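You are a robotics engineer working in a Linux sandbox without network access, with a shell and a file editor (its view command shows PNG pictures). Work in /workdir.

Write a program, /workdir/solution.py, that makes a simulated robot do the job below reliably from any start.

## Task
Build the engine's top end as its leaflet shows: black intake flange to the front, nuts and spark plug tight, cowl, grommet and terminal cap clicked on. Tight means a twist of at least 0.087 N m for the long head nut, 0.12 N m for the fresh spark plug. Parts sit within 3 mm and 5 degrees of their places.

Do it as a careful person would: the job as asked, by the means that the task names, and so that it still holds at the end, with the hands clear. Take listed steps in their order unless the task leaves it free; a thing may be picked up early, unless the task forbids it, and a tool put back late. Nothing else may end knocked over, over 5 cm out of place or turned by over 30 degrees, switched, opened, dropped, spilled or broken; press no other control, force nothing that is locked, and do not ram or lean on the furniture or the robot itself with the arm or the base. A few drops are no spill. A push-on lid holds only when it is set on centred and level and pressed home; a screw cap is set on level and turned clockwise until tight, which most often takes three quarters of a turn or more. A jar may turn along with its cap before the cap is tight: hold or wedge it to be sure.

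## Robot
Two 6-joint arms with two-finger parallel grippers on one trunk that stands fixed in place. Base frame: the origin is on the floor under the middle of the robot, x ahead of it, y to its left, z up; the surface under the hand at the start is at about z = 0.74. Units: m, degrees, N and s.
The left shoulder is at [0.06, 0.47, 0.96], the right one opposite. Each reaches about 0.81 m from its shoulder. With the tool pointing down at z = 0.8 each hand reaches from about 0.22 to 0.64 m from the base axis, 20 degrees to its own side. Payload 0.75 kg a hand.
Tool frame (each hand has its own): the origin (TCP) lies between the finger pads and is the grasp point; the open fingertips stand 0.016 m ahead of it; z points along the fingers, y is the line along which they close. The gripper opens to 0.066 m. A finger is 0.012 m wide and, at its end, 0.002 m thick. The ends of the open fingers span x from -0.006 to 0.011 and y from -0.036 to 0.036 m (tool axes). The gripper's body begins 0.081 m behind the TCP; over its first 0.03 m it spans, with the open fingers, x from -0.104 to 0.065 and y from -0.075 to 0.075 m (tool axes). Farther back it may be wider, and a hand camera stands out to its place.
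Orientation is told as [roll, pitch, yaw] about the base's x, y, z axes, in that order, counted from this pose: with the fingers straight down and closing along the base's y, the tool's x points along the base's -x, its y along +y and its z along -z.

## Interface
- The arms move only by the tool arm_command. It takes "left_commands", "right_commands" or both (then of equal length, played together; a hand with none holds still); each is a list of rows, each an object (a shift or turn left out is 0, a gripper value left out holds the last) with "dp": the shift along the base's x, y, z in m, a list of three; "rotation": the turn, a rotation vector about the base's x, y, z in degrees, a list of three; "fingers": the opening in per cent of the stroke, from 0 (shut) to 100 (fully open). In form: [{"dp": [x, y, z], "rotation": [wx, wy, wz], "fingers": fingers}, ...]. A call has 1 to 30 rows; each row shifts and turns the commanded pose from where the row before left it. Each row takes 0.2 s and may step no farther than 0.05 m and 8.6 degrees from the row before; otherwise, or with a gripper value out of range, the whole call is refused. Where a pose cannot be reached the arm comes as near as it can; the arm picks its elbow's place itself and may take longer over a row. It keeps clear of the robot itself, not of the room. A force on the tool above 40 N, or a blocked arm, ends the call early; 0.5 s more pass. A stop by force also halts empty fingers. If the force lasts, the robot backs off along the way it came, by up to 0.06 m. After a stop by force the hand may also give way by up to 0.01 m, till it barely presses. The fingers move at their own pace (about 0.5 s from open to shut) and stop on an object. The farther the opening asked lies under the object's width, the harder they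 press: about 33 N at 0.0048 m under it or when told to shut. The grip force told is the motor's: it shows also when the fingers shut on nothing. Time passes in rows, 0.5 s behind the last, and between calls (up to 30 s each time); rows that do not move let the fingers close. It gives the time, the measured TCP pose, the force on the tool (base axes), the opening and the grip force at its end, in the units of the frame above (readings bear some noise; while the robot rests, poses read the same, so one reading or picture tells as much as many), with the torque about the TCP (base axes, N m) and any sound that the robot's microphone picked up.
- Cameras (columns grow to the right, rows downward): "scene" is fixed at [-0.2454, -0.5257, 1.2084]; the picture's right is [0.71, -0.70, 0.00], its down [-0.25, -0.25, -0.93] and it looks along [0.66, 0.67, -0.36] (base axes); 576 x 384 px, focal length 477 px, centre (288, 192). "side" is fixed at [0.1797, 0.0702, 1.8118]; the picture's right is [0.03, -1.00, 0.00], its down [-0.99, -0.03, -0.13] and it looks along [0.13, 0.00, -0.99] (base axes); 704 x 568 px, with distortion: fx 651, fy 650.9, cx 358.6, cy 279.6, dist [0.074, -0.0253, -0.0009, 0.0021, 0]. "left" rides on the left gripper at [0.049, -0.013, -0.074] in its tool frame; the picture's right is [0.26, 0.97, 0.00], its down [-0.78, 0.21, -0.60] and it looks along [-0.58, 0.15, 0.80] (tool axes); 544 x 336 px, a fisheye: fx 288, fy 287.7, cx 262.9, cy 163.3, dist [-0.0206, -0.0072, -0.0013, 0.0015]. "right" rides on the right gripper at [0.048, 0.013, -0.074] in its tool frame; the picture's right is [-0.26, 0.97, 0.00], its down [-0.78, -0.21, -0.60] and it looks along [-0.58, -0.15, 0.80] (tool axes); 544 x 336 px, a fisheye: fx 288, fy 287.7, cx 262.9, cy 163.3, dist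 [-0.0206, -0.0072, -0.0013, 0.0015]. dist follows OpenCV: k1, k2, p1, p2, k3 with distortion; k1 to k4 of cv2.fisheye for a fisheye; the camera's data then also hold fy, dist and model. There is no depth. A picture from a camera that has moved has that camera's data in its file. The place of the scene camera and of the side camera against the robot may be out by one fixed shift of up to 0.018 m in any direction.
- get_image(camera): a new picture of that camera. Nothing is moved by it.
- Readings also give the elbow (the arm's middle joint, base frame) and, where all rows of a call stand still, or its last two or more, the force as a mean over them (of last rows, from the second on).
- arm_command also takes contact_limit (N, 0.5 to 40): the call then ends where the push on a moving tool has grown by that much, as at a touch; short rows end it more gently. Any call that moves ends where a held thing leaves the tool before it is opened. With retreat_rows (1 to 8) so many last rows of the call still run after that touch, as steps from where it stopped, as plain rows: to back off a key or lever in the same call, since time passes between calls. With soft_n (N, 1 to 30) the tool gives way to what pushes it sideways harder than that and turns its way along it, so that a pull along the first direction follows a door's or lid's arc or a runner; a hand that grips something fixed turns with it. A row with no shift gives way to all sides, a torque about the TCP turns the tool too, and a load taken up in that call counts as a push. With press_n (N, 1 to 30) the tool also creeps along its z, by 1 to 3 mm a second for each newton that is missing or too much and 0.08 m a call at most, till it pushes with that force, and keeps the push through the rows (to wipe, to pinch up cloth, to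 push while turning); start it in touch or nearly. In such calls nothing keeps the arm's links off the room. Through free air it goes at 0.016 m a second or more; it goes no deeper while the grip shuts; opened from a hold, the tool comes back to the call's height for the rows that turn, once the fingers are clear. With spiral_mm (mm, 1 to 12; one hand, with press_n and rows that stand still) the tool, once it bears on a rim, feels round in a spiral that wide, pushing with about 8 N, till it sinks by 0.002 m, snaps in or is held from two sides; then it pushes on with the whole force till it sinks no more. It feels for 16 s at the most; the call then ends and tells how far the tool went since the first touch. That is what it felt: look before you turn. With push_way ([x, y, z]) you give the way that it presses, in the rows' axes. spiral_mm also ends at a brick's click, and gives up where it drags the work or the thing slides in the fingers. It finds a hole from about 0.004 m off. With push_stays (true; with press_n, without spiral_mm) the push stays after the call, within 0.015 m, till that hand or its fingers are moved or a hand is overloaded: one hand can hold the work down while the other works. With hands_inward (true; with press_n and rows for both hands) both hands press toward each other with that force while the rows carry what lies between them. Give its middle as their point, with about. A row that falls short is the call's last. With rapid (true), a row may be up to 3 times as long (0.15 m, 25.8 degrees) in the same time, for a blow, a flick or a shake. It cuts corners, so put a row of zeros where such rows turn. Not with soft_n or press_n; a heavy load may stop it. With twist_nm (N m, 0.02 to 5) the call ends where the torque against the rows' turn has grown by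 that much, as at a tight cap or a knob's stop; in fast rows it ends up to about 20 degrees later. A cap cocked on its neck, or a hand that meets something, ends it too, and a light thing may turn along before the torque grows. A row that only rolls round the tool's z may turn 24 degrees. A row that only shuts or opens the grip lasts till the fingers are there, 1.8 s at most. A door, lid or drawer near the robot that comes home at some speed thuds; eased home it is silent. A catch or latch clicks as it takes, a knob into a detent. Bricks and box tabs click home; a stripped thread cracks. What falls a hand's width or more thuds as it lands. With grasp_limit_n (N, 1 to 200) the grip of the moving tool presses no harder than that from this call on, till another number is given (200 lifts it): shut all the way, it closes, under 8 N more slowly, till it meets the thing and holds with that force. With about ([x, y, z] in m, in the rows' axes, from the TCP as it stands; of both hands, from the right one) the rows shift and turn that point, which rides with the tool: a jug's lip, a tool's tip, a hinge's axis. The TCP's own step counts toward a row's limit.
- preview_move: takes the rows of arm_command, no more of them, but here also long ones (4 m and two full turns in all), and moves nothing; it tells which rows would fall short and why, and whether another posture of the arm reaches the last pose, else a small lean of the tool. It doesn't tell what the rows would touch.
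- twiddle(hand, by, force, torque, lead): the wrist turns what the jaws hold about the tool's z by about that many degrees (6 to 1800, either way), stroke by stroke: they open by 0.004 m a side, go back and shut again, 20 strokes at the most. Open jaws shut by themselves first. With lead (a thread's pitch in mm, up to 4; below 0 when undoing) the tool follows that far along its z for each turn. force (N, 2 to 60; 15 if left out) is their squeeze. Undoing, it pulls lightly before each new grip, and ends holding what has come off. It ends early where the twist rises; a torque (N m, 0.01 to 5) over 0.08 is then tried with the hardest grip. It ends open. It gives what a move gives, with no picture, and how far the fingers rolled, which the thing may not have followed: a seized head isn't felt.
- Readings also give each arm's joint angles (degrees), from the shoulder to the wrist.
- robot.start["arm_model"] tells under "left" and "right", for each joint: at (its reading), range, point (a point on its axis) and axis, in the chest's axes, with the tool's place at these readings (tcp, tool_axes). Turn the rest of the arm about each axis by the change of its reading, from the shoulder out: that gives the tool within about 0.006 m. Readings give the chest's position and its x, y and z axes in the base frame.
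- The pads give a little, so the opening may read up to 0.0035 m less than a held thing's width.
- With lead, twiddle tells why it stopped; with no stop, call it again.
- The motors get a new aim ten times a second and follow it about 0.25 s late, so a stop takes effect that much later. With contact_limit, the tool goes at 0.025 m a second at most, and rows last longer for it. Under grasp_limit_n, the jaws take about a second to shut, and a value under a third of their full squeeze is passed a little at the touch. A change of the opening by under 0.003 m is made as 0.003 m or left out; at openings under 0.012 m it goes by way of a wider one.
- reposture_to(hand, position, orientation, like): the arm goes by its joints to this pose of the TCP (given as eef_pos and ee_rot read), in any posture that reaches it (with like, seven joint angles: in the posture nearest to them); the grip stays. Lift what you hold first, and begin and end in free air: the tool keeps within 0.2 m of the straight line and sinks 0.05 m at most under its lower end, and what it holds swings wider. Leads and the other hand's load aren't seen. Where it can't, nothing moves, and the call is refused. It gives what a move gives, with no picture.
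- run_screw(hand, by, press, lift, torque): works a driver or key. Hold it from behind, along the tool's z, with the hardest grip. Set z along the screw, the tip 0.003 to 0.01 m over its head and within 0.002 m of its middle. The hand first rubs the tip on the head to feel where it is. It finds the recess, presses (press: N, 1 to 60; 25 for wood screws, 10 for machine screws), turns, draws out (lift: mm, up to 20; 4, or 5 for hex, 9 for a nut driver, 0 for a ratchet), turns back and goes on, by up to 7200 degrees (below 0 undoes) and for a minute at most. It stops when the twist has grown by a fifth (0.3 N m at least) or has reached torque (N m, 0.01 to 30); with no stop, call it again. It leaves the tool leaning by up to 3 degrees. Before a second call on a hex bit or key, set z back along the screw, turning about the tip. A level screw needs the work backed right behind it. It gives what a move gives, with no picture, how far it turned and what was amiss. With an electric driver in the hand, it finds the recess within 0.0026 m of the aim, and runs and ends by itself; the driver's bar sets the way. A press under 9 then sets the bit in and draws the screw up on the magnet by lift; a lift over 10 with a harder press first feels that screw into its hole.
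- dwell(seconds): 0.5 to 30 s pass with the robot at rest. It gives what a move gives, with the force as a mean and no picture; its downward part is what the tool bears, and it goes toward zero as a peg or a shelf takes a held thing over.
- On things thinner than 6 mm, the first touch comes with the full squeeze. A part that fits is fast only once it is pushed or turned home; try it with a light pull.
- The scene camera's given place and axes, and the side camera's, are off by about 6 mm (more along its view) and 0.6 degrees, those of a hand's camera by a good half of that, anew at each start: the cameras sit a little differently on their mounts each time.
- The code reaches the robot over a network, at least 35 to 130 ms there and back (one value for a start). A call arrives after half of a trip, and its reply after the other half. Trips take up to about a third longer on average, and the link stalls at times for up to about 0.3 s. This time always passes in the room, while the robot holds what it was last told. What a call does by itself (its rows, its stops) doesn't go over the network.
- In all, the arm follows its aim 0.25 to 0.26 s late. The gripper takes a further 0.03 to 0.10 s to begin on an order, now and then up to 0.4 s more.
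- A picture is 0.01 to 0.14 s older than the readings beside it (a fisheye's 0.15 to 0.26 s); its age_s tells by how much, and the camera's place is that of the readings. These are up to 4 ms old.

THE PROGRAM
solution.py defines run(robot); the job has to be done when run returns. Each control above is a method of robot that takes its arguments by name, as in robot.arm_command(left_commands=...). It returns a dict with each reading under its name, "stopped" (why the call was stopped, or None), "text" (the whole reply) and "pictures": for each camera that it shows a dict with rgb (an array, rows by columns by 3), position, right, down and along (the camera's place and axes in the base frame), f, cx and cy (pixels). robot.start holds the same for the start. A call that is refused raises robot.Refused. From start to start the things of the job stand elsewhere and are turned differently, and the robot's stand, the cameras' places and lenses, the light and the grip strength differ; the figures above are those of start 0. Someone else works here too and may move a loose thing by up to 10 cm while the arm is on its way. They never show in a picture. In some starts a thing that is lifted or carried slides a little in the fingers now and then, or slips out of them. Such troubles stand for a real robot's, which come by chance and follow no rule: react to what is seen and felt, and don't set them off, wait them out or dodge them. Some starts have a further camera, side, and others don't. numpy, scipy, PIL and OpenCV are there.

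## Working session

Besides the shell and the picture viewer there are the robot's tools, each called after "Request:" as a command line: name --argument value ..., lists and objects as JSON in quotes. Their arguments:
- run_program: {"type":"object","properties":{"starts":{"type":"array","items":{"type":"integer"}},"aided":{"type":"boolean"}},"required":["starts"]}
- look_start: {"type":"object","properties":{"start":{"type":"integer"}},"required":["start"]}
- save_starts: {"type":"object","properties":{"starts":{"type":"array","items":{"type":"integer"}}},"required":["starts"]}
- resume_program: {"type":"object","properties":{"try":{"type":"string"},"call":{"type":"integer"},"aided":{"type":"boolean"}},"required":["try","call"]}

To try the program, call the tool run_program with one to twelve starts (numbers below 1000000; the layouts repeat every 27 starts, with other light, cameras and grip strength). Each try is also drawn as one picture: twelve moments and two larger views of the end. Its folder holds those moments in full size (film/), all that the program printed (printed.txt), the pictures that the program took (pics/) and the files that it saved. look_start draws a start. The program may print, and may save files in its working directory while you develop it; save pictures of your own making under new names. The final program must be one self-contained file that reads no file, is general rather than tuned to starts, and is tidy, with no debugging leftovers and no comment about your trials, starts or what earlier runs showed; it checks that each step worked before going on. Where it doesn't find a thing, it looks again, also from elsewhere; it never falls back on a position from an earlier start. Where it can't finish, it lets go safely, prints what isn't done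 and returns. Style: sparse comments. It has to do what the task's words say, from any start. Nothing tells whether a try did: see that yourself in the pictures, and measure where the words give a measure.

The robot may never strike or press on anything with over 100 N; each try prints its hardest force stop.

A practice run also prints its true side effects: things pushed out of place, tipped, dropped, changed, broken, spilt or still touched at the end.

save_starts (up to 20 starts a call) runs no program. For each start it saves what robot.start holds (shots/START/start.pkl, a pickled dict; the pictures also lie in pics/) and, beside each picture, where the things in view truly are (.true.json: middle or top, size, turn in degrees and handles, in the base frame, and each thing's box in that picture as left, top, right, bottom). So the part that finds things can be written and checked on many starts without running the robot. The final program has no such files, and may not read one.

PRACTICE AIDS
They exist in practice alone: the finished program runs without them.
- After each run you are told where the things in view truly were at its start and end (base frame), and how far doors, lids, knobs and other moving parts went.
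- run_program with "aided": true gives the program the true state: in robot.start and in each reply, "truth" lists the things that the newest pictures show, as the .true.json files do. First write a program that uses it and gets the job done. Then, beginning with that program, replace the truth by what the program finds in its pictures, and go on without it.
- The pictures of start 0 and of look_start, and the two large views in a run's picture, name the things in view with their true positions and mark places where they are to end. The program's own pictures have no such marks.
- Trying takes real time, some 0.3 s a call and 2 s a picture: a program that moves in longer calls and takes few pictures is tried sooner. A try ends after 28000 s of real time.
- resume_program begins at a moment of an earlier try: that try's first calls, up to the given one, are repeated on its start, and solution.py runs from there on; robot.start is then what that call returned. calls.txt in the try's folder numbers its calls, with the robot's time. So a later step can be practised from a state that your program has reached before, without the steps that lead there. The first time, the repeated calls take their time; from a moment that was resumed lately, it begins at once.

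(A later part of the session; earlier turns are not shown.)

View /workdir/w/m1.png

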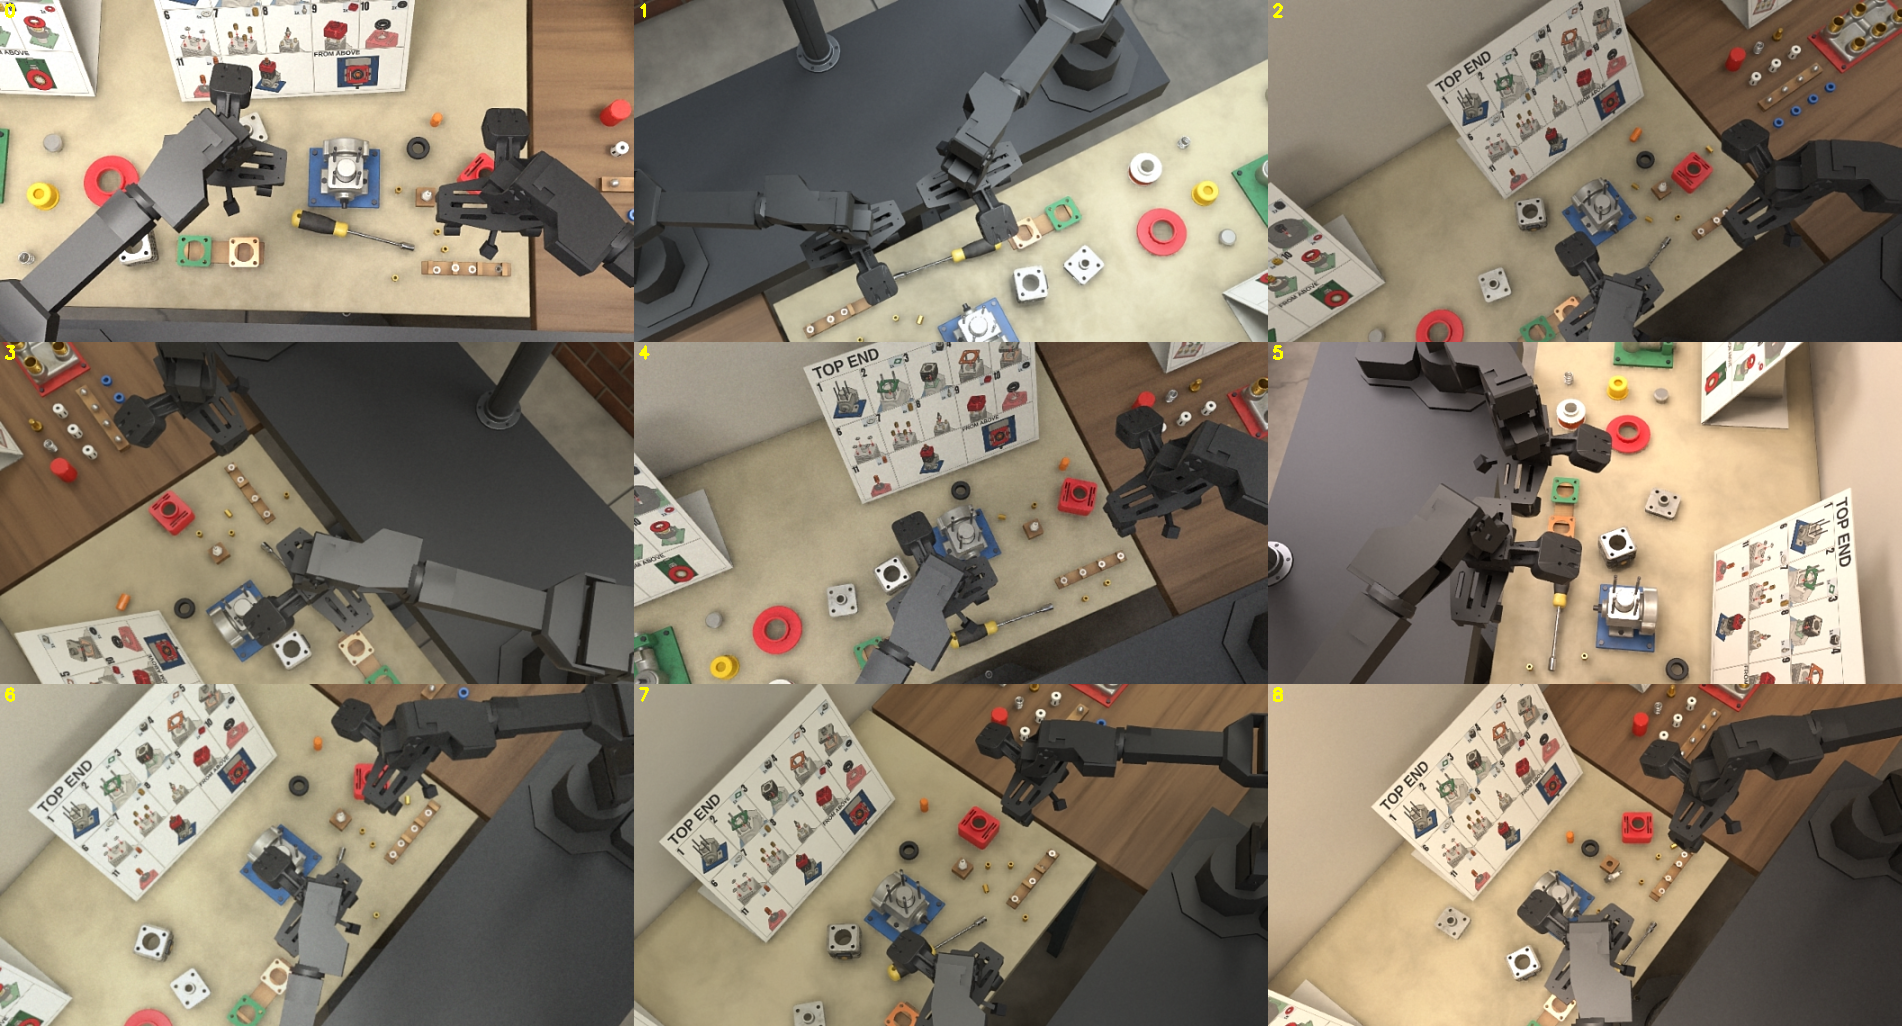

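View /workdir/w/m2.png

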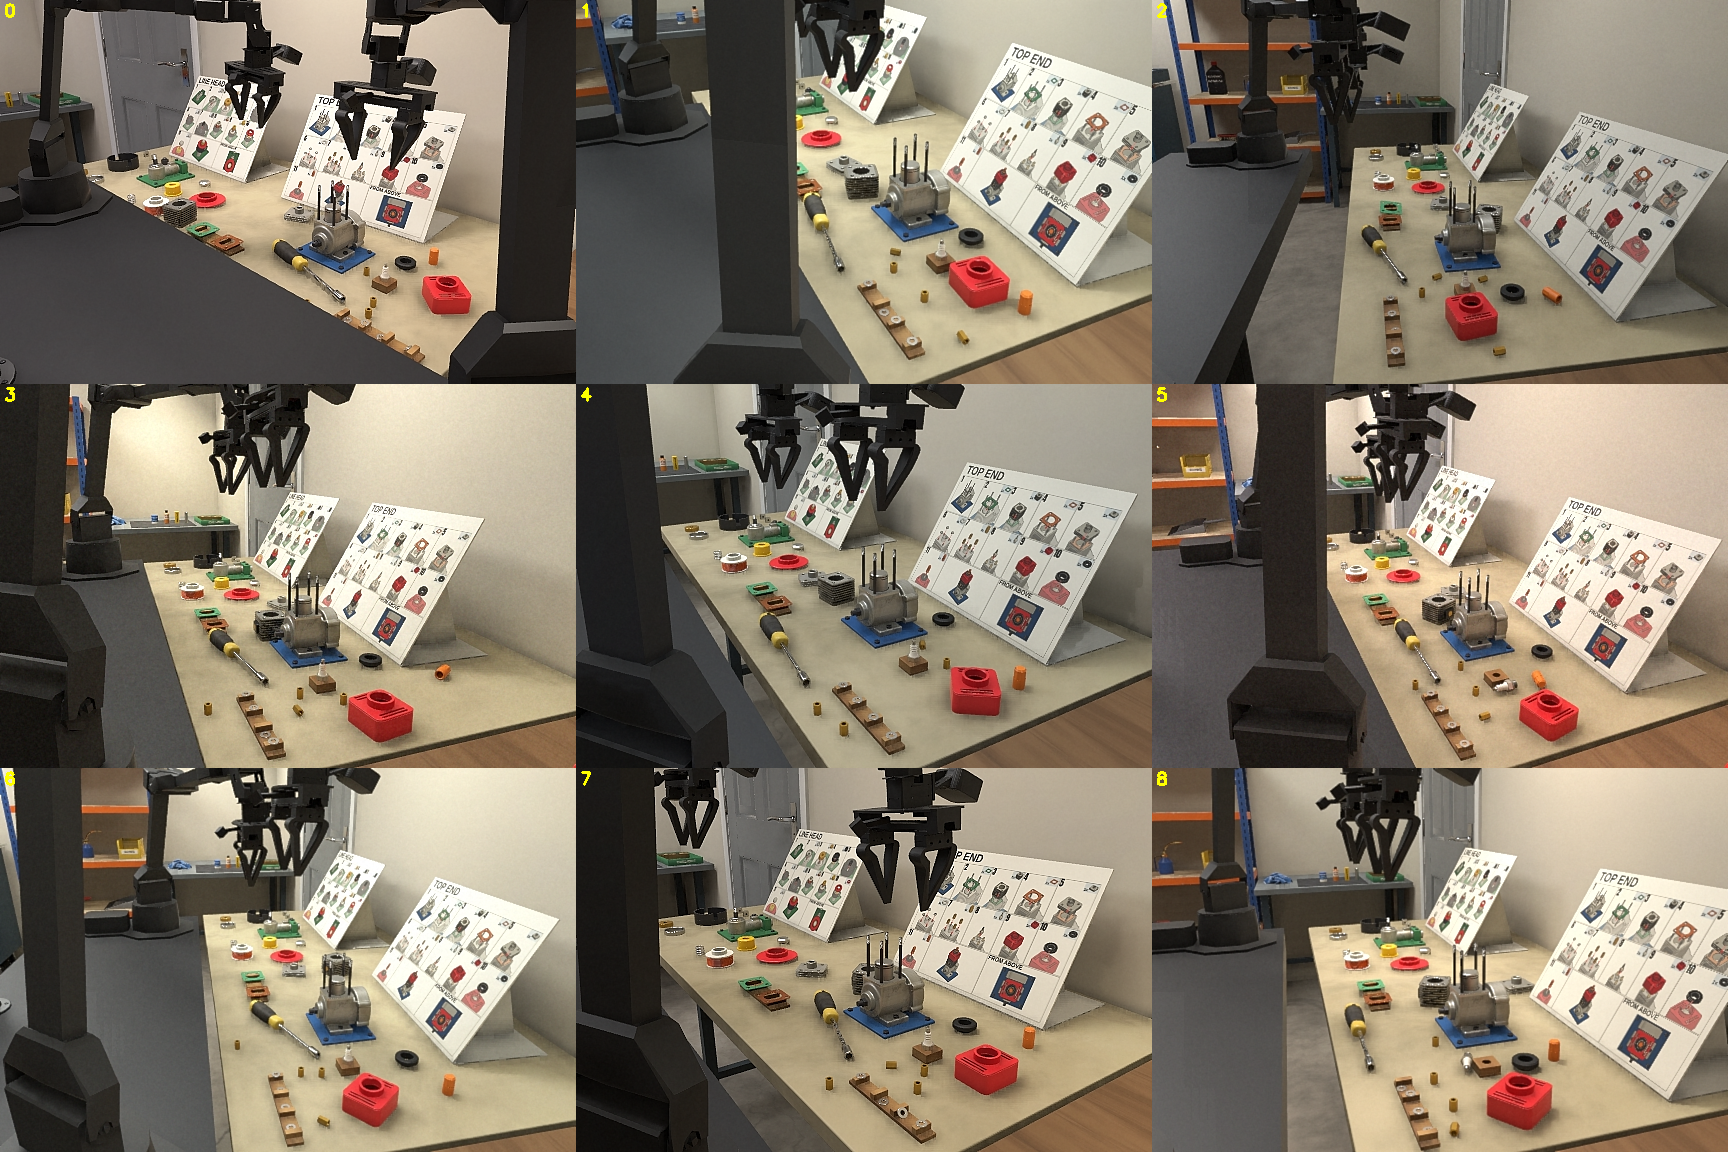

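```bash
cd /workdir && cat > w/tr.py <<'EOF'
import json,glob,os
def truth(i):
    T={}
    for c in ['side','scene','left','right']:
        f='shots/%d/pics/000_%s.true.json'%(i,c)
        if not os.path.exists(f): continue
        for t in json.load(open(f))['things']:
            T[(t['name'],tuple(t['centre']))]=t
    return sorted(T.values(),key=lambda t:t['name'])
EOF
python3 -c "
import sys; sys.path.insert(0,'w')
from tr import *
import collections
D=collections.defaultdict(list)
for i in range(28):
    for t in truth(i): D[t['name']].append((i,t))
for n,l in D.items():
    print('==',n, set(k for i,t in l for k in t))
    if n in('head washer','long head nut'): continue
    for i,t in l: print(i,*t['centre'],'y',t['yaw'],'t',t['tilt'], t['foot_top_z'] if t['tilt'] else '', end=' | ')
    print(set(tuple(t['size']) for i,t in l))
"; ls shots/*/pics/000_side.png | wc -l
```

```text
== base gasket {'foot_top_z', 'name', 'size', 'tilt', 'box', 'yaw', 'centre'}
0 0.305 0.3 0.756 y -90.0 t 0  | 1 0.305 0.3 0.756 y -90.0 t 0  | 2 0.41 0.241 0.755 y -93.0 t 14 [0.744, 0.765] | 3 0.305 0.3 0.756 y -90.0 t 0  | 4 0.355 0.25 0.756 y -90.0 t 0  | 5 0.305 0.25 0.756 y -90.0 t 0  | 6 0.306 0.257 0.756 y -88.0 t 0  | 7 0.403 0.196 0.756 y -94.0 t 0  | 8 0.355 0.3 0.756 y -90.0 t 0  | 9 0.355 0.2 0.756 y -90.0 t 0  | 10 0.355 0.3 0.756 y -90.0 t 0  | 11 0.303 0.402 0.756 y -89.0 t 0  | 12 0.355 0.3 0.756 y -90.0 t 0  | 13 0.355 0.3 0.756 y -90.0 t 0  | 14 0.404 0.345 0.756 y -92.0 t 0  | 15 0.305 0.35 0.756 y -90.0 t 0  | 16 0.355 0.25 0.756 y -90.0 t 0  | 17 0.455 0.3 0.756 y -90.0 t 0  | 18 0.354 0.244 0.756 y -82.0 t 0  | 19 0.355 0.3 0.756 y -90.0 t 0  | 20 0.405 0.3 0.756 y -90.0 t 0  | 21 0.302 0.305 0.756 y -82.0 t 0  | 22 0.354 0.252 0.756 y -90.0 t 0  | 23 0.305 0.25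 0.756 y -90.0 t 0  | 24 0.357 0.403 0.756 y -87.0 t 0  | 25 0.355 0.3 0.756 y -90.0 t 0  | 26 0.305 0.35 0.756 y -90.0 t 0  | 27 0.305 0.3 0.756 y -90.0 t 0  | {(0.06, 0.056, 0.002)}
== copper head gasket {'foot_top_z', 'name', 'size', 'tilt', 'box', 'yaw', 'centre'}
0 0.304 0.21 0.756 y -88.0 t 0  | 1 0.305 0.21 0.756 y -90.0 t 0  | 2 0.403 0.161 0.756 y -89.0 t 0  | 3 0.305 0.21 0.756 y -90.0 t 0  | 4 0.355 0.16 0.756 y -90.0 t 0  | 5 0.305 0.16 0.756 y -90.0 t 0  | 6 0.305 0.16 0.756 y -90.0 t 0  | 7 0.405 0.11 0.756 y -90.0 t 0  | 8 0.355 0.21 0.756 y -90.0 t 0  | 9 0.356 0.113 0.756 y -86.0 t 0  | 10 0.355 0.21 0.756 y -90.0 t 0  | 11 0.305 0.31 0.756 y -90.0 t 0  | 12 0.355 0.21 0.756 y -90.0 t 0  | 13 0.355 0.215 0.756 y -91.0 t 0  | 14 0.402 0.262 0.756 y -93.0 t 0  | 15 0.305 0.26 0.756 y -90.0 t 0  | 16 0.353 0.165 0.756 y -89.0 t 0  | 17 0.455 0.21 0.756 y -90.0 t 0  | 18 0.359 0.157 0.756 y -89.0 t 0  | 19 0.355 0.21 0.756 y -90.0 t 0  | 20 0.405 0.21 0.756 y -90.0 t 0  | 21 0.308 0.208 0.756 y -89.0 t 0  | 22 0.355 0.16 0.756 y -90.0 t 0  | 23 0.309 0.158 0.756 y -91.0 t 0  | 24 0.355 0.31 0.756 y -90.0 t 0  | 25 0.355 0.205 0.756 y -95.0 t 0  | 26 0.305 0.26 0.756 y -90.0 t 0  | 27 0.304 0.21 0.756 y -88.0 t 0  | {(0.054, 0.054, 0.001)}
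== cowl grommet {'foot_top_z', 'name', 'size', 'tilt', 'box', 'yaw', 'centre'}
0 0.507 -0.106 0.747 y -97.0 t 0  | 1 0.5 -0.08 0.747 y -88.0 t 0  | 2 0.596 -0.185 0.747 y 154.0 t 0  | 3 0.537 -0.063 0.747 y -108.0 t 0  | 4 0.609 -0.062 0.747 y -76.0 t 0  | 5 0.548 -0.117 0.747 y -99.0 t 0  | 6 0.527 -0.17 0.747 y -83.0 t 0  | 7 0.631 -0.183 0.747 y -55.0 t 0  | 8 0.527 -0.125 0.747 y -109.0 t 0  | 9 0.579 -0.167 0.747 y -58.0 t 0  | 10 0.527 -0.103 0.747 y -96.0 t 0  | 11 0.542 0.073 0.747 y -98.0 t 0  | 12 0.565 -0.083 0.747 y -71.0 t 0  | 13 0.618 -0.142 0.747 y -105.0 t 0  | 14 0.609 -0.056 0.747 y 60.0 t 0  | 15 0.558 0.037 0.747 y -127.0 t 0  | 16 0.585 -0.172 0.747 y -101.0 t 0  | 17 0.641 -0.147 0.747 y -88.0 t 0  | 18 0.604 -0.12 0.747 y 66.0 t 0  | 19 0.538 -0.134 0.747 y -65.0 t 0  | 20 0.671 -0.139 0.747 y -96.0 t 0  | 21 0.565 -0.116 0.747 y -82.0 t 0  | 22 0.566 -0.197 0.747 y -118.0 t 0  | 23 0.56 -0.195 0.747 y -79.0 t 0  | 24 0.604 -0.005 0.747 y -92.0 t 0  | 25 0.524 -0.079 0.747 y -91.0 t 0  | 26 0.579 -0.074 0.747 y -18.0 t 0  | 27 0.507 -0.106 0.747 y -97.0 t 0  | {(0.042, 0.042, 0.015)}
== cylinder barrel {'foot_top_z', 'name', 'size', 'tilt', 'box', 'yaw', 'centre'}
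0 0.309 0.404 0.764 y -166.0 t 0  | 1 0.407 0.168 0.764 y 163.0 t 0  | 2 0.63 0.108 0.764 y -116.0 t 0  | 3 0.408 0.139 0.764 y -94.0 t 0  | 4 0.488 0.148 0.764 y 98.0 t 0  | 5 0.423 0.116 0.764 y 26.0 t 0  | 6 0.534 0.265 0.764 y -66.0 t 0  | 7 0.596 0.061 0.764 y -140.0 t 0  | 8 0.47 0.189 0.764 y -116.0 t 0  | 9 0.446 0.143 0.764 y -70.0 t 0  | 10 0.458 0.206 0.764 y 29.0 t 0  | 11 0.447 0.316 0.764 y -131.0 t 0  | 12 0.446 0.32 0.764 y 69.0 t 0  | 13 0.47 0.19 0.764 y 45.0 t 0  | 14 0.522 0.285 0.764 y -35.0 t 0  | 15 0.477 0.217 0.764 y 108.0 t 0  | 16 0.454 0.177 0.764 y -46.0 t 0  | 17 0.676 0.21 0.764 y 133.0 t 0  | 18 0.398 -0.03 0.764 y 33.0 t 0  | 19 0.541 0.163 0.764 y -130.0 t 0  | 20 0.63 0.172 0.764 y -150.0 t 0  | 21 0.503 0.145 0.764 y -128.0 t 0  | 22 0.404 -0.078 0.764 y 86.0 t 0  | 23 0.409 0.105 0.764 y 36.0 t 0  | 24 0.549 0.266 0.764 y 98.0 t 0  | 25 0.4 -0.027 0.764 y 107.0 t 0  | 26 0.43 0.187 0.764 y 55.0 t 0  | 27 0.309 0.404 0.764 y -166.0 t 0  | {(0.064, 0.064, 0.048)}
== cylinder head {'foot_top_z', 'name', 'size', 'tilt', 'box', 'yaw', 'centre'}
0 0.531 0.213 0.754 y 114.0 t 0  | 1 0.418 0.285 0.754 y -75.0 t 0  | 2 0.549 0.26 0.754 y -14.0 t 0  | 3 0.504 0.331 0.754 y -72.0 t 0  | 4 0.484 0.265 0.754 y -14.0 t 0  | 5 0.513 0.237 0.754 y 164.0 t 0  | 6 0.424 0.289 0.754 y 166.0 t 0  | 7 0.55 0.219 0.754 y 139.0 t 0  | 8 0.665 0.211 0.754 y 5.0 t 0  | 9 0.331 0.292 0.754 y 174.0 t 0  | 10 0.637 0.314 0.754 y -28.0 t 0  | 11 0.487 0.421 0.754 y 111.0 t 0  | 12 0.477 0.185 0.754 y -100.0 t 0  | 13 0.437 0.315 0.754 y 93.0 t 0  | 14 0.628 0.345 0.754 y 104.0 t 0  | 15 0.425 0.343 0.754 y 69.0 t 0  | 16 0.391 0.022 0.754 y 96.0 t 0  | 17 0.563 0.304 0.754 y -26.0 t 0  | 18 0.559 0.223 0.754 y 85.0 t 0  | 19 0.474 0.263 0.754 y -71.0 t 0  | 20 0.524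 0.195 0.754 y -81.0 t 0  | 21 0.477 0.34 0.754 y 137.0 t 0  | 22 0.533 0.304 0.754 y 23.0 t 0  | 23 0.527 0.294 0.754 y -57.0 t 0  | 24 0.515 0.39 0.754 y 28.0 t 0  | 25 0.44 0.281 0.754 y -74.0 t 0  | 26 0.402 0.383 0.754 y 115.0 t 0  | 27 0.531 0.213 0.754 y 114.0 t 0  | {(0.064, 0.058, 0.028)}
== fresh spark plug {'foot_top_z', 'name', 'size', 'tilt', 'box', 'yaw', 'centre'}
0 0.415 -0.12 0.767 y -90.0 t 0  | 1 0.415 -0.12 0.767 y -90.0 t 0  | 2 0.515 -0.17 0.767 y -90.0 t 0  | 3 0.415 -0.12 0.767 y -90.0 t 0  | 4 0.465 -0.17 0.767 y -90.0 t 0  | 5 0.415 -0.199 0.749 y 177.0 t 90 [0.74, 0.759] | 6 0.415 -0.17 0.767 y -90.0 t 0  | 7 0.515 -0.22 0.767 y -90.0 t 0  | 8 0.44 -0.102 0.749 y -111.0 t 90 [0.74, 0.759] | 9 0.465 -0.22 0.767 y -90.0 t 0  | 10 0.465 -0.12 0.767 y -90.0 t 0  | 11 0.415 -0.02 0.767 y -90.0 t 0  | 12 0.465 -0.12 0.767 y -90.0 t 0  | 13 0.465 -0.12 0.767 y -90.0 t 0  | 14 0.515 -0.07 0.767 y -90.0 t 0  | 15 0.415 -0.07 0.767 y -90.0 t 0  | 16 0.465 -0.17 0.767 y -90.0 t 0  | 17 0.556 -0.149 0.749 y 162.0 t 90 [0.74, 0.759] | 18 0.465 -0.17 0.767 y -90.0 t 0  | 19 0.465 -0.12 0.767 y -90.0 t 0  | 20 0.515 -0.12 0.767 y -90.0 t 0  | 21 0.415 -0.12 0.767 y -90.0 t 0  | 22 0.465 -0.17 0.767 y -90.0 t 0  | 23 0.415 -0.17 0.767 y -90.0 t 0  | 24 0.465 -0.02 0.767 y -90.0 t 0  | 25 0.433 -0.139 0.749 y 100.0 t 90 [0.74, 0.759] | 26 0.415 -0.07 0.767 y -90.0 t 0  | 27 0.415 -0.12 0.767 y -90.0 t 0  | {(0.019, 0.022, 0.047)}
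== head washer {'foot_top_z', 'name', 'size', 'tilt', 'box', 'yaw', 'centre'}
== long head nut {'foot_top_z', 'name', 'size', 'tilt', 'box', 'yaw', 'centre'}
== red cowl {'foot_top_z', 'name', 'size', 'tilt', 'box', 'yaw', 'centre'}
0 0.45 -0.223 0.761 y 48.0 t 0  | 1 0.433 -0.194 0.761 y -93.0 t 0  | 2 0.506 -0.248 0.761 y -81.0 t 0  | 3 0.445 -0.248 0.761 y -81.0 t 0  | 4 0.49 -0.285 0.761 y -126.0 t 0  | 5 0.435 -0.299 0.761 y -77.0 t 0  | 6 0.416 -0.27 0.761 y -142.0 t 0  | 7 0.544 -0.314 0.761 y 2.0 t 0  | 8 0.467 -0.232 0.761 y -143.0 t 0  | 9 0.485 -0.354 0.761 y -86.0 t 0  | 10 0.463 -0.207 0.761 y -106.0 t 0  | 11 0.444 -0.127 0.761 y -105.0 t 0  | 12 0.468 -0.237 0.761 y -80.0 t 0  | 13 0.477 -0.236 0.761 y -93.0 t 0  | 14 0.54 -0.172 0.761 y -105.0 t 0  | 15 0.45 -0.173 0.761 y -96.0 t 0  | 16 0.471 -0.3 0.761 y -90.0 t 0  | 17 0.608 -0.246 0.761 y -75.0 t 0  | 18 0.512 -0.269 0.761 y -148.0 t 0  | 19 0.475 -0.247 0.761 y -102.0 t 0  | 20 0.509 -0.191 0.761 y -108.0 t 0  | 21 0.44 -0.25 0.761 y -92.0 t 0  | 22 0.461 -0.268 0.761 y -100.0 t 0  | 23 0.426 -0.251 0.761 y -103.0 t 0  | 24 0.457 -0.148 0.761 y -84.0 t 0  | 25 0.502 -0.238 0.761 y 44.0 t 0  | 26 0.423 -0.191 0.761 y -71.0 t 0  | 27 0.45 -0.223 0.761 y 48.0 t 0  | {(0.071, 0.065, 0.043)}
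== terminal cap {'foot_top_z', 'name', 'size', 'tilt', 'box', 'yaw', 'centre'}
0 0.56 -0.138 0.756 y -68.0 t 0  | 1 0.463 -0.262 0.756 y -69.0 t 0  | 2 0.66 -0.203 0.749 y 107.0 t 90 [0.74, 0.758] | 3 0.63 -0.148 0.749 y 27.0 t 90 [0.74, 0.758] | 4 0.571 -0.293 0.756 y -119.0 t 0  | 5 0.485 -0.201 0.749 y -111.0 t 90 [0.74, 0.758] | 6 0.553 -0.264 0.756 y -97.0 t 0  | 7 0.672 -0.286 0.756 y -55.0 t 0  | 8 0.58 -0.117 0.756 y -88.0 t 0  | 9 0.704 -0.268 0.749 y 40.0 t 90 [0.74, 0.758] | 10 0.558 -0.184 0.756 y -70.0 t 0  | 11 0.521 -0.039 0.756 y -60.0 t 0  | 12 0.629 -0.158 0.756 y -119.0 t 0  | 13 0.59 -0.245 0.749 y -154.0 t 90 [0.74, 0.758] | 14 0.621 -0.143 0.756 y -88.0 t 0  | 15 0.505 -0.085 0.756 y -92.0 t 0  | 16 0.531 -0.165 0.756 y -56.0 t 0  | 17 0.681 -0.199 0.749 y 169.0 t 90 [0.74, 0.758] | 18 0.54 -0.134 0.749 y 175.0 t 90 [0.74, 0.758] | 19 0.569 -0.252 0.756 y -57.0 t 0  | 20 0.583 -0.148 0.756 y -60.0 t 0  | 21 0.504 -0.214 0.756 y -97.0 t 0  | 22 0.695 -0.232 0.756 y -57.0 t 0  | 23 0.509 -0.258 0.749 y 171.0 t 90 [0.74, 0.758] | 24 0.533 -0.021 0.749 y 173.0 t 90 [0.74, 0.758] | 25 0.581 -0.105 0.756 y -55.0 t 0  | 26 0.5 -0.131 0.749 y 76.0 t 90 [0.74, 0.758] | 27 0.56 -0.138 0.756 y -68.0 t 0  | {(0.018, 0.018, 0.033)}
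40
```

Request:
look_start --start 5

```text
time_s: 0.0
left_eef_pos: [0.2828, 0.0559, 1.0576]
left_ee_rot: [0.9, 0.6, -0.3]
left_force: [0.4, 0.2, 0.0]
left_torque: [0.01, 0.0, -0.01]
left_finger_gap: 0.0661
left_grip_force: 0.1
left_joint angles: [61.7, 24.3, 0.0, 56.5, 0.1, 100.3, 61.4]
left_elbow: [0.144, 0.3141, 1.209]
right_eef_pos: [0.2638, -0.1171, 1.0894]
right_ee_rot: [-0.8, 0.5, 0.3]
right_force: [0.8, 0.4, -0.2]
right_torque: [0.01, 0.04, 0.04]
right_finger_gap: 0.0661
right_grip_force: 0.2
right_joint angles: [60.0, 10.7, 0.0, 70.6, 0.0, 99.7, 59.7]
right_elbow: [0.1168, -0.3709, 1.2441]
chest position: [0.0, -0.0001, 0.96]
chest axes: [[1.0, 0.0, 0.0], [0.0, 1.0, 0.0], [0.0, 0.0, 1.0]]
pictures: runs/003_start5/pics/000_scene.png, runs/003_start5/pics/000_right.png, runs/003_start5/pics/000_left.png, runs/003_start5/pics/000_side.png
```

```bash
cd /workdir && python3 -c "
import sys; sys.path.insert(0,'w')
from tr import *
import numpy as np
for i in range(27):
    T=truth(i)
    p=[t for t in T if t['name']=='fresh spark plug'][0]['centre']
    print(i,'W',*['(%.0f %.0f %.0f t%d)'%(t['centre'][0]*1e3,t['centre'][1]*1e3,t['centre'][2]*1e3,t['tilt']) for t in sorted(T,key=lambda t:-t['centre'][1]) if t['name']=='head washer'],'N',*['(%.0f %.0f t%d)'%(t['centre'][0]*1e3,t['centre'][1]*1e3,t['tilt']) for t in T if t['name']=='long head nut'])
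"
```

```text
0 W (281 -141 747 t0) (285 -173 756 t0) (284 -205 747 t0) (285 -251 751 t43) N (427 -70 t0) (264 -65 t0) (351 -142 t0) (319 -155 t0)
1 W (285 -129 756 t0) (282 -188 747 t0) (285 -217 756 t0) (285 -261 756 t0) N (366 -60 t90) (341 -101 t0) (349 -183 t0) (354 -273 t90)
2 W (385 -179 756 t0) (385 -223 756 t0) (388 -255 747 t0) (385 -311 756 t0) N (476 -105 t90) (558 -128 t90) (441 -159 t0) (531 -322 t90)
3 W (285 -129 756 t0) (285 -173 756 t0) (284 -230 747 t0) (285 -261 756 t0) N (369 -140 t0) (349 -182 t90) (424 -178 t0) (225 -141 t0)
4 W (335 -179 756 t0) (335 -223 756 t0) (335 -267 756 t0) (335 -311 756 t0) N (518 -120 t90) (512 -195 t0) (294 -261 t0) (283 -204 t0)
5 W (285 -179 756 t0) (285 -223 756 t0) (285 -267 756 t0) (285 -311 756 t0) N (364 -190 t0) (374 -107 t0) (273 -135 t0) (348 -254 t90)
6 W (285 -179 756 t0) (288 -210 747 t0) (286 -252 747 t0) (285 -296 747 t0) N (233 -61 t0) (331 -170 t0) (365 -179 t0) (335 -290 t90)
7 W (385 -229 756 t0) (382 -287 747 t0) (383 -326 752 t47) (385 -361 756 t0) N (449 -215 t90) (344 -210 t0) (439 -288 t0) (476 -258 t0)
8 W (329 -142 747 t0) (335 -173 756 t0) (335 -217 756 t0) (339 -248 747 t0) N (416 -12 t0) (385 -205 t0) (371 -252 t90) (379 -130 t0)
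9 W (335 -229 756 t0) (335 -273 756 t0) (332 -328 750 t31) (335 -361 756 t0) N (476 -169 t0) (280 -235 t0) (286 -276 t90) (446 -276 t90)
10 W (336 -129 756 t0) (329 -161 747 t0) (335 -217 756 t0) (335 -261 756 t0) N (404 -16 t90) (382 -167 t90) (288 -209 t0) (431 -275 t0)
11 W (285 -29 756 t0) (286 -60 747 t0) (285 -117 756 t0) (285 -161 756 t0) N (369 51 t90) (352 -90 t0) (334 -33 t90) (463 -33 t0)
12 W (335 -129 756 t0) (333 -186 747 t0) (335 -217 756 t0) (335 -261 756 t0) N (415 -42 t90) (359 -87 t0) (298 -144 t0) (401 -240 t90)
13 W (335 -129 756 t0) (335 -173 756 t0) (337 -229 747 t0) (335 -261 756 t0) N (482 -74 t0) (400 -129 t90) (283 -144 t0) (491 -162 t0)
14 W (385 -79 756 t0) (385 -123 756 t0) (387 -154 747 t0) (385 -211 756 t0) N (339 16 t0) (346 -85 t90) (448 -114 t0) (438 -179 t0)
15 W (285 -79 756 t0) (282 -135 747 t0) (285 -167 756 t0) (285 -211 756 t0) N (406 -17 t90) (358 -116 t0) (247 -87 t90) (447 -107 t0)
16 W (335 -179 756 t0) (335 -223 756 t0) (335 -267 756 t0) (338 -297 747 t0) N (403 -233 t0) (438 -214 t90) (385 -265 t90) (389 -320 t90)
17 W (435 -129 756 t0) (434 -160 747 t0) (435 -217 756 t0) (435 -261 756 t0) N (585 -73 t90) (397 -123 t0) (476 -127 t0) (515 -207 t0)
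18 W (328 -179 756 t0) (335 -223 756 t0) (336 -267 756 t0) (335 -311 756 t0) N (448 -122 t0) (411 -225 t90) (493 -138 t0) (424 -320 t0)
19 W (335 -129 756 t0) (331 -161 747 t0) (335 -217 756 t0) (335 -261 756 t0) N (416 -145 t0) (432 -61 t0) (278 -113 t0) (394 -213 t0)
20 W (385 -129 756 t0) (385 -173 756 t0) (386 -204 747 t0) (385 -261 756 t0) N (496 -64 t90) (425 -186 t90) (436 -151 t0) (351 -162 t0)
21 W (285 -129 756 t0) (285 -182 751 t46) (285 -217 756 t0) (285 -261 756 t0) N (479 -101 t0) (347 -149 t0) (243 -171 t90) (232 -135 t0)
22 W (335 -179 756 t0) (339 -237 747 t0) (335 -267 756 t0) (335 -311 756 t0) N (464 -115 t0) (377 -208 t90) (278 -184 t0) (378 -288 t0)
23 W (285 -179 756 t0) (285 -223 756 t0) (286 -280 747 t0) (285 -311 756 t0) N (472 -169 t0) (257 -132 t90) (451 -330 t0) (231 -199 t0)
24 W (329 -29 756 t0) (340 -82 751 t46) (338 -129 747 t0) (335 -161 756 t0) N (409 -7 t90) (506 22 t0) (291 -101 t0) (379 -153 t0)
25 W (335 -129 756 t0) (330 -159 747 t0) (335 -217 756 t0) (335 -261 756 t0) N (500 -163 t0) (374 -111 t0) (289 -204 t0) (373 -157 t0)
26 W (285 -79 756 t0) (285 -123 756 t0) (281 -179 747 t0) (285 -211 756 t0) N (366 -82 t0) (393 -17 t0) (325 -152 t0) (246 -205 t0)
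```

View /workdir/runs/003_start5/pics/000_scene.png

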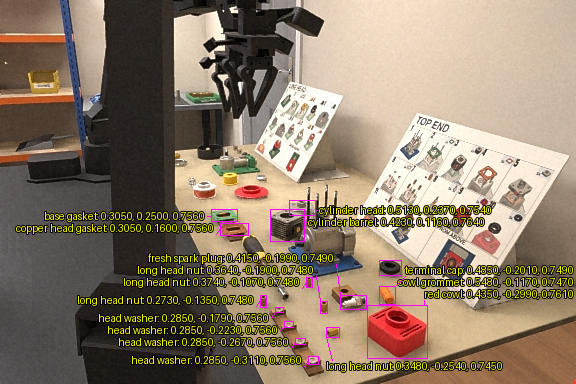

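```bash
cd /workdir && cat > w/base0.py <<'EOF'
import numpy as np, cv2, pickle, time
from scipy.spatial.transform import Rotation as Rot
R0=np.diag([-1.,1.,-1.])
def rot_of(rpy): return Rot.from_euler('xyz',rpy,degrees=True).as_matrix()@R0
class Bot:
    def __init__(s,robot):
        s.r=robot; s.last=robot.start; s.log=[]; s.n=0
    def pose(s,h):
        return np.array(s.last[h+'_eef_pos']),rot_of(s.last[h+'_ee_rot'])
    def cmd(s,h,rows,**kw):
        t=time.time()
        s.last=s.r.arm_command(**{h+'_commands':rows},**kw)
        return s.last
    def go(s,h,p,rpy=None,step=0.03,fingers=None,**kw):
        p0,Ra=s.pose(h)
        Rb=Ra if rpy is None else rot_of(rpy)
        w=Rot.from_matrix(Rb@Ra.T).as_rotvec(degrees=True); d=np.array(p)-p0
        n=int(max(1,np.ceil(np.linalg.norm(d)/step),np.ceil(np.linalg.norm(w)/8)))
        rows=[dict(dp=list(d/n),rotation=list(w/n)) for _ in range(n)]
        if fingers is not None: rows[0]['fingers']=fingers
        while rows:
            s.cmd(h,rows[:30],**kw); rows=rows[30:]
            if s.last['stopped']: print('STOP',s.last['stopped']); break
        print('go',h,np.round(p,4),rpy,'->',s.last[h+'_eef_pos'],s.last[h+'_ee_rot'],s.last[h+'_force'],s.last['time_s'])
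    def pic(s,cam,name):
        r=s.r.get_image(camera=cam)
        p=r['pictures'][cam]
        s.last={**s.last,**r}
        pickle.dump(r,open('%02d_%s.pkl'%(s.n,name),'wb'))
        s.n+=1
        return r
EOF
cat w/base0.py > solution.py; cat >> solution.py <<'EOF'
def run(robot):
    b=Bot(robot)
    print([m for m in dir(robot) if not m.startswith('_')])
    print(robot.start.keys())
    b.go('left',[0.33,0.35,1.02],[0,0,0])
    print(b.last.keys()); print(b.last['text']); print(b.last.get('pictures',{}).keys())
    b.go('right',[0.5,-0.08,1.0],[0,-10,0])
    r=b.pic('right','leaf1'); print(r.keys()); print(r['text'])
    b.go('right',[0.56,-0.06,0.96],[0,-15,0]); b.pic('right','leaf2')
    b.go('right',[0.56,0.04,0.96],[0,-15,0]); b.pic('right','leaf3')
    b.go('right',[0.56,0.14,0.96],[0,-15,0]); b.pic('right','leaf4')
    b.go('right',[0.59,0.14,0.90],[0,-15,0]); b.pic('right','leaf5')
    b.go('right',[0.59,0.04,0.90],[0,-15,0]); b.pic('right','leaf6')
    b.go('right',[0.59,-0.06,0.90],[0,-15,0]); b.pic('right','leaf7')
    b.go('right',[0.45,-0.06,0.98],[0,0,0])
    b.go('right',[0.43,0.03,0.95],[0,0,0]); b.pic('right','eng1')
    b.go('right',[0.45,0.03,0.92],[0,0,0]); b.pic('right','eng2')
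    b.pic('scene','sc'); b.pic('side','sd')
    for i in range(6):
        b.cmd('right',[dict(dp=[0,0,0])]); print(b.last['right_eef_pos'],b.last['right_ee_rot'],b.last['right_force'],b.last['time_s'])
    for d in ([0.001,0,0],[-0.001,0,0],[0,0.001,0],[0,-0.001,0],[0,0,0.001],[0,0,-0.001]):
        print('step',d)
        for i in range(10):
            b.cmd('right',[dict(dp=d)]); print(b.last['right_eef_pos'],b.last['right_ee_rot'],b.last['right_force'],b.last['right_joint angles'])
EOF
```

```text
(no output)
```

Request:
run_program --starts '[0]' --aided true

```text
start 0: the program ran to its end; ended at 67 s after 88 calls; force stops 0; side effects: none; picture: runs/004_start0/film.png
truly, at the start (base frame, m): base gasket middle [0.305, 0.3, 0.756], turned -90.0 degrees; cylinder barrel middle [0.309, 0.404, 0.764], turned -166.0 degrees; copper head gasket middle [0.304, 0.21, 0.756], turned -88.0 degrees; cylinder head middle [0.531, 0.213, 0.754], turned 114.0 degrees; head washer middle [0.281, -0.141, 0.747], turned -85.0 degrees; head washer middle [0.285, -0.173, 0.756], turned -90.0 degrees; head washer middle [0.284, -0.205, 0.747], turned -88.0 degrees; head washer middle [0.285, -0.251, 0.751], turned -88.0 degrees; long head nut middle [0.427, -0.07, 0.748], turned -81.0 degrees; long head nut middle [0.264, -0.065, 0.748], turned -127.0 degrees; long head nut middle [0.351, -0.142, 0.748], turned -102.0 degrees; long head nut middle [0.319, -0.155, 0.748], turned -92.0 degrees; fresh spark plug middle [0.415, -0.12, 0.767], turned -90.0 degrees; red cowl middle [0.45, -0.223, 0.761], turned 48.0 degrees; cowl grommet middle [0.507, -0.106, 0.747], turned -97.0 degrees; terminal cap middle [0.56, -0.138, 0.756], turned -68.0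 degrees
truly, at the end (base frame, m): base gasket middle [0.305, 0.3, 0.756], turned -90.0 degrees; cylinder barrel middle [0.309, 0.404, 0.764], turned -166.0 degrees; copper head gasket middle [0.304, 0.21, 0.756], turned -88.0 degrees; cylinder head middle [0.531, 0.213, 0.754], turned 114.0 degrees; head washer middle [0.281, -0.141, 0.747], turned -85.0 degrees; head washer middle [0.285, -0.173, 0.756], turned -90.0 degrees; head washer middle [0.284, -0.205, 0.747], turned -88.0 degrees; head washer middle [0.285, -0.251, 0.751], turned -88.0 degrees; long head nut middle [0.427, -0.07, 0.748], turned -81.0 degrees; long head nut middle [0.264, -0.065, 0.748], turned -127.0 degrees; long head nut middle [0.351, -0.142, 0.748], turned -102.0 degrees; long head nut middle [0.319, -0.155, 0.748], turned -92.0 degrees; fresh spark plug middle [0.415, -0.12, 0.767], turned -90.0 degrees; red cowl middle [0.45, -0.223, 0.761], turned 48.0 degrees; cowl grommet middle [0.507, -0.106, 0.747], turned -97.0 degrees; terminal cap middle [0.56, -0.138, 0.756], turned -68.0 degrees
-0.5] [7.1, 8.4, 1.5] [47.3, 51.4, 0.0, 25.6, -0.4, 103.3, 47.7]
[0.4428, -0.0583, 0.9671] [-0.5, 0.0, -0.5] [5.5, 6.2, 0.5] [47.2, 50.8, 0.0, 26.9, -0.4, 102.6, 47.6]
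[0.4425, -0.0594, 0.9672] [-0.5, 0.0, -0.5] [7.0, 6.3, 1.9] [47.1, 50.3, 0.0, 28.0, -0.4, 102.2, 47.6]
[0.4433, -0.0602, 0.967] [-0.6, 0.0, -0.5] [6.6, 7.3, 1.5] [47.1, 50.3, 0.0, 28.0, -0.4, 102.1, 47.5]
step [0, 0, 0.001]
[0.4433, -0.0602, 0.967] [-0.6, 0.0, -0.5] [2.4, 1.9, -0.1] [47.1, 50.3, 0.0, 28.0, -0.4, 102.1, 47.5]
[0.4429, -0.0604, 0.9683] [-0.6, 0.0, -0.5] [-0.3, 0.3, -2.8] [47.1, 50.3, 0.0, 27.7, -0.4, 102.4, 47.5]
[0.4429, -0.0604, 0.9683] [-0.6, 0.0, -0.5] [2.7, 2.2, -1.9] [47.1, 50.3, 0.0, 27.7, -0.4, 102.4, 47.5]
[0.4427, -0.0607, 0.9698] [-0.6, 0.0, -0.5] [-0.2, 0.0, -1.2] [47.1, 50.3, 0.0, 27.4, -0.4, 102.7, 47.5]
[0.4427, -0.0608, 0.972] [-0.5, -0.1, -0.5] [-0.4, 0.5, -1.3] [47.1, 50.3, 0.0, 27.0, -0.4, 103.1, 47.5]
[0.4427, -0.0608, 0.9745] [-0.4, -0.2, -0.6] [-2.2, -0.8, -2.5] [47.1, 50.3, 0.0, 26.5, -0.4, 103.4, 47.5]
[0.4431, -0.0611, 0.976] [-0.4, -0.2, -0.5] [-0.7, -1.4, -2.2] [47.0, 50.3, 0.0, 26.3, -0.4, 103.6, 47.4]
[0.4432, -0.0611, 0.9851] [0.3, -0.8, -0.6] [-3.9, -4.0, -2.0] [47.0, 50.3, 0.0, 24.4, -0.4, 104.6, 47.4]
[0.4432, -0.0611, 0.9863] [0.3, -0.8, -0.6] [-4.9, -4.2, -2.1] [47.0, 50.3, 0.0, 24.2, -0.4, 104.8, 47.4]
[0.4431, -0.0609, 0.9905] [0.6, -1.0, -0.6] [-4.6, -4.2, -2.9] [47.0, 50.3, 0.0, 23.3, -0.4, 105.3, 47.4]
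step [0, 0, -0.001]
[0.4431, -0.0612, 0.9846] [0.1, -0.6, -0.6] [3.0, 3.5, 0.6] [47.0, 50.3, 0.0, 24.6, -0.4, 104.6, 47.4]
[0.4431, -0.0613, 0.9842] [0.1, -0.6, -0.6] [-0.2, 0.7, 0.5] [47.0, 50.3, 0.0, 24.6, -0.4, 104.6, 47.4]
[0.4431, -0.061, 0.9829] [0.1, -0.6, -0.6] [2.8, 3.8, 2.4] [47.0, 50.3, 0.0, 24.8, -0.4, 104.4, 47.4]
[0.4436, -0.0608, 0.9821] [0.1, -0.6, -0.6] [4.0, 3.5, 2.0] [47.0, 50.3, 0.0, 25.0, -0.4, 104.2, 47.4]
[0.4434, -0.0612, 0.9746] [-0.3, -0.2, -0.5] [3.4, 3.9, 0.8] [47.0, 50.3, 0.0, 26.5, -0.4, 103.3, 47.4]
[0.4437, -0.0609, 0.9741] [-0.3, -0.3, -0.5] [5.8, 5.0, 2.1] [47.0, 50.3, 0.0, 26.6, -0.4, 103.2, 47.4]
[0.4437, -0.0609, 0.9741] [-0.3, -0.3, -0.5] [3.5, 3.0, 0.0] [47.0, 50.3, 0.0, 26.6, -0.4, 103.1, 47.4]
[0.4437, -0.0603, 0.9727] [-0.3, -0.3, -0.5] [5.1, 4.6, 2.2] [47.0, 50.3, 0.0, 26.9, -0.4, 102.9, 47.4]
[0.4437, -0.0607, 0.9686] [-0.5, -0.1, -0.5] [6.5, 6.7, 1.6] [47.0, 50.2, 0.0, 27.8, -0.4, 102.3, 47.4]
[0.4437, -0.0607, 0.9668] [-0.6, 0.0, -0.5] [7.6, 7.0, 1.1] [47.0, 50.2, 0.0, 28.3, -0.4, 102.0, 47.4]
```

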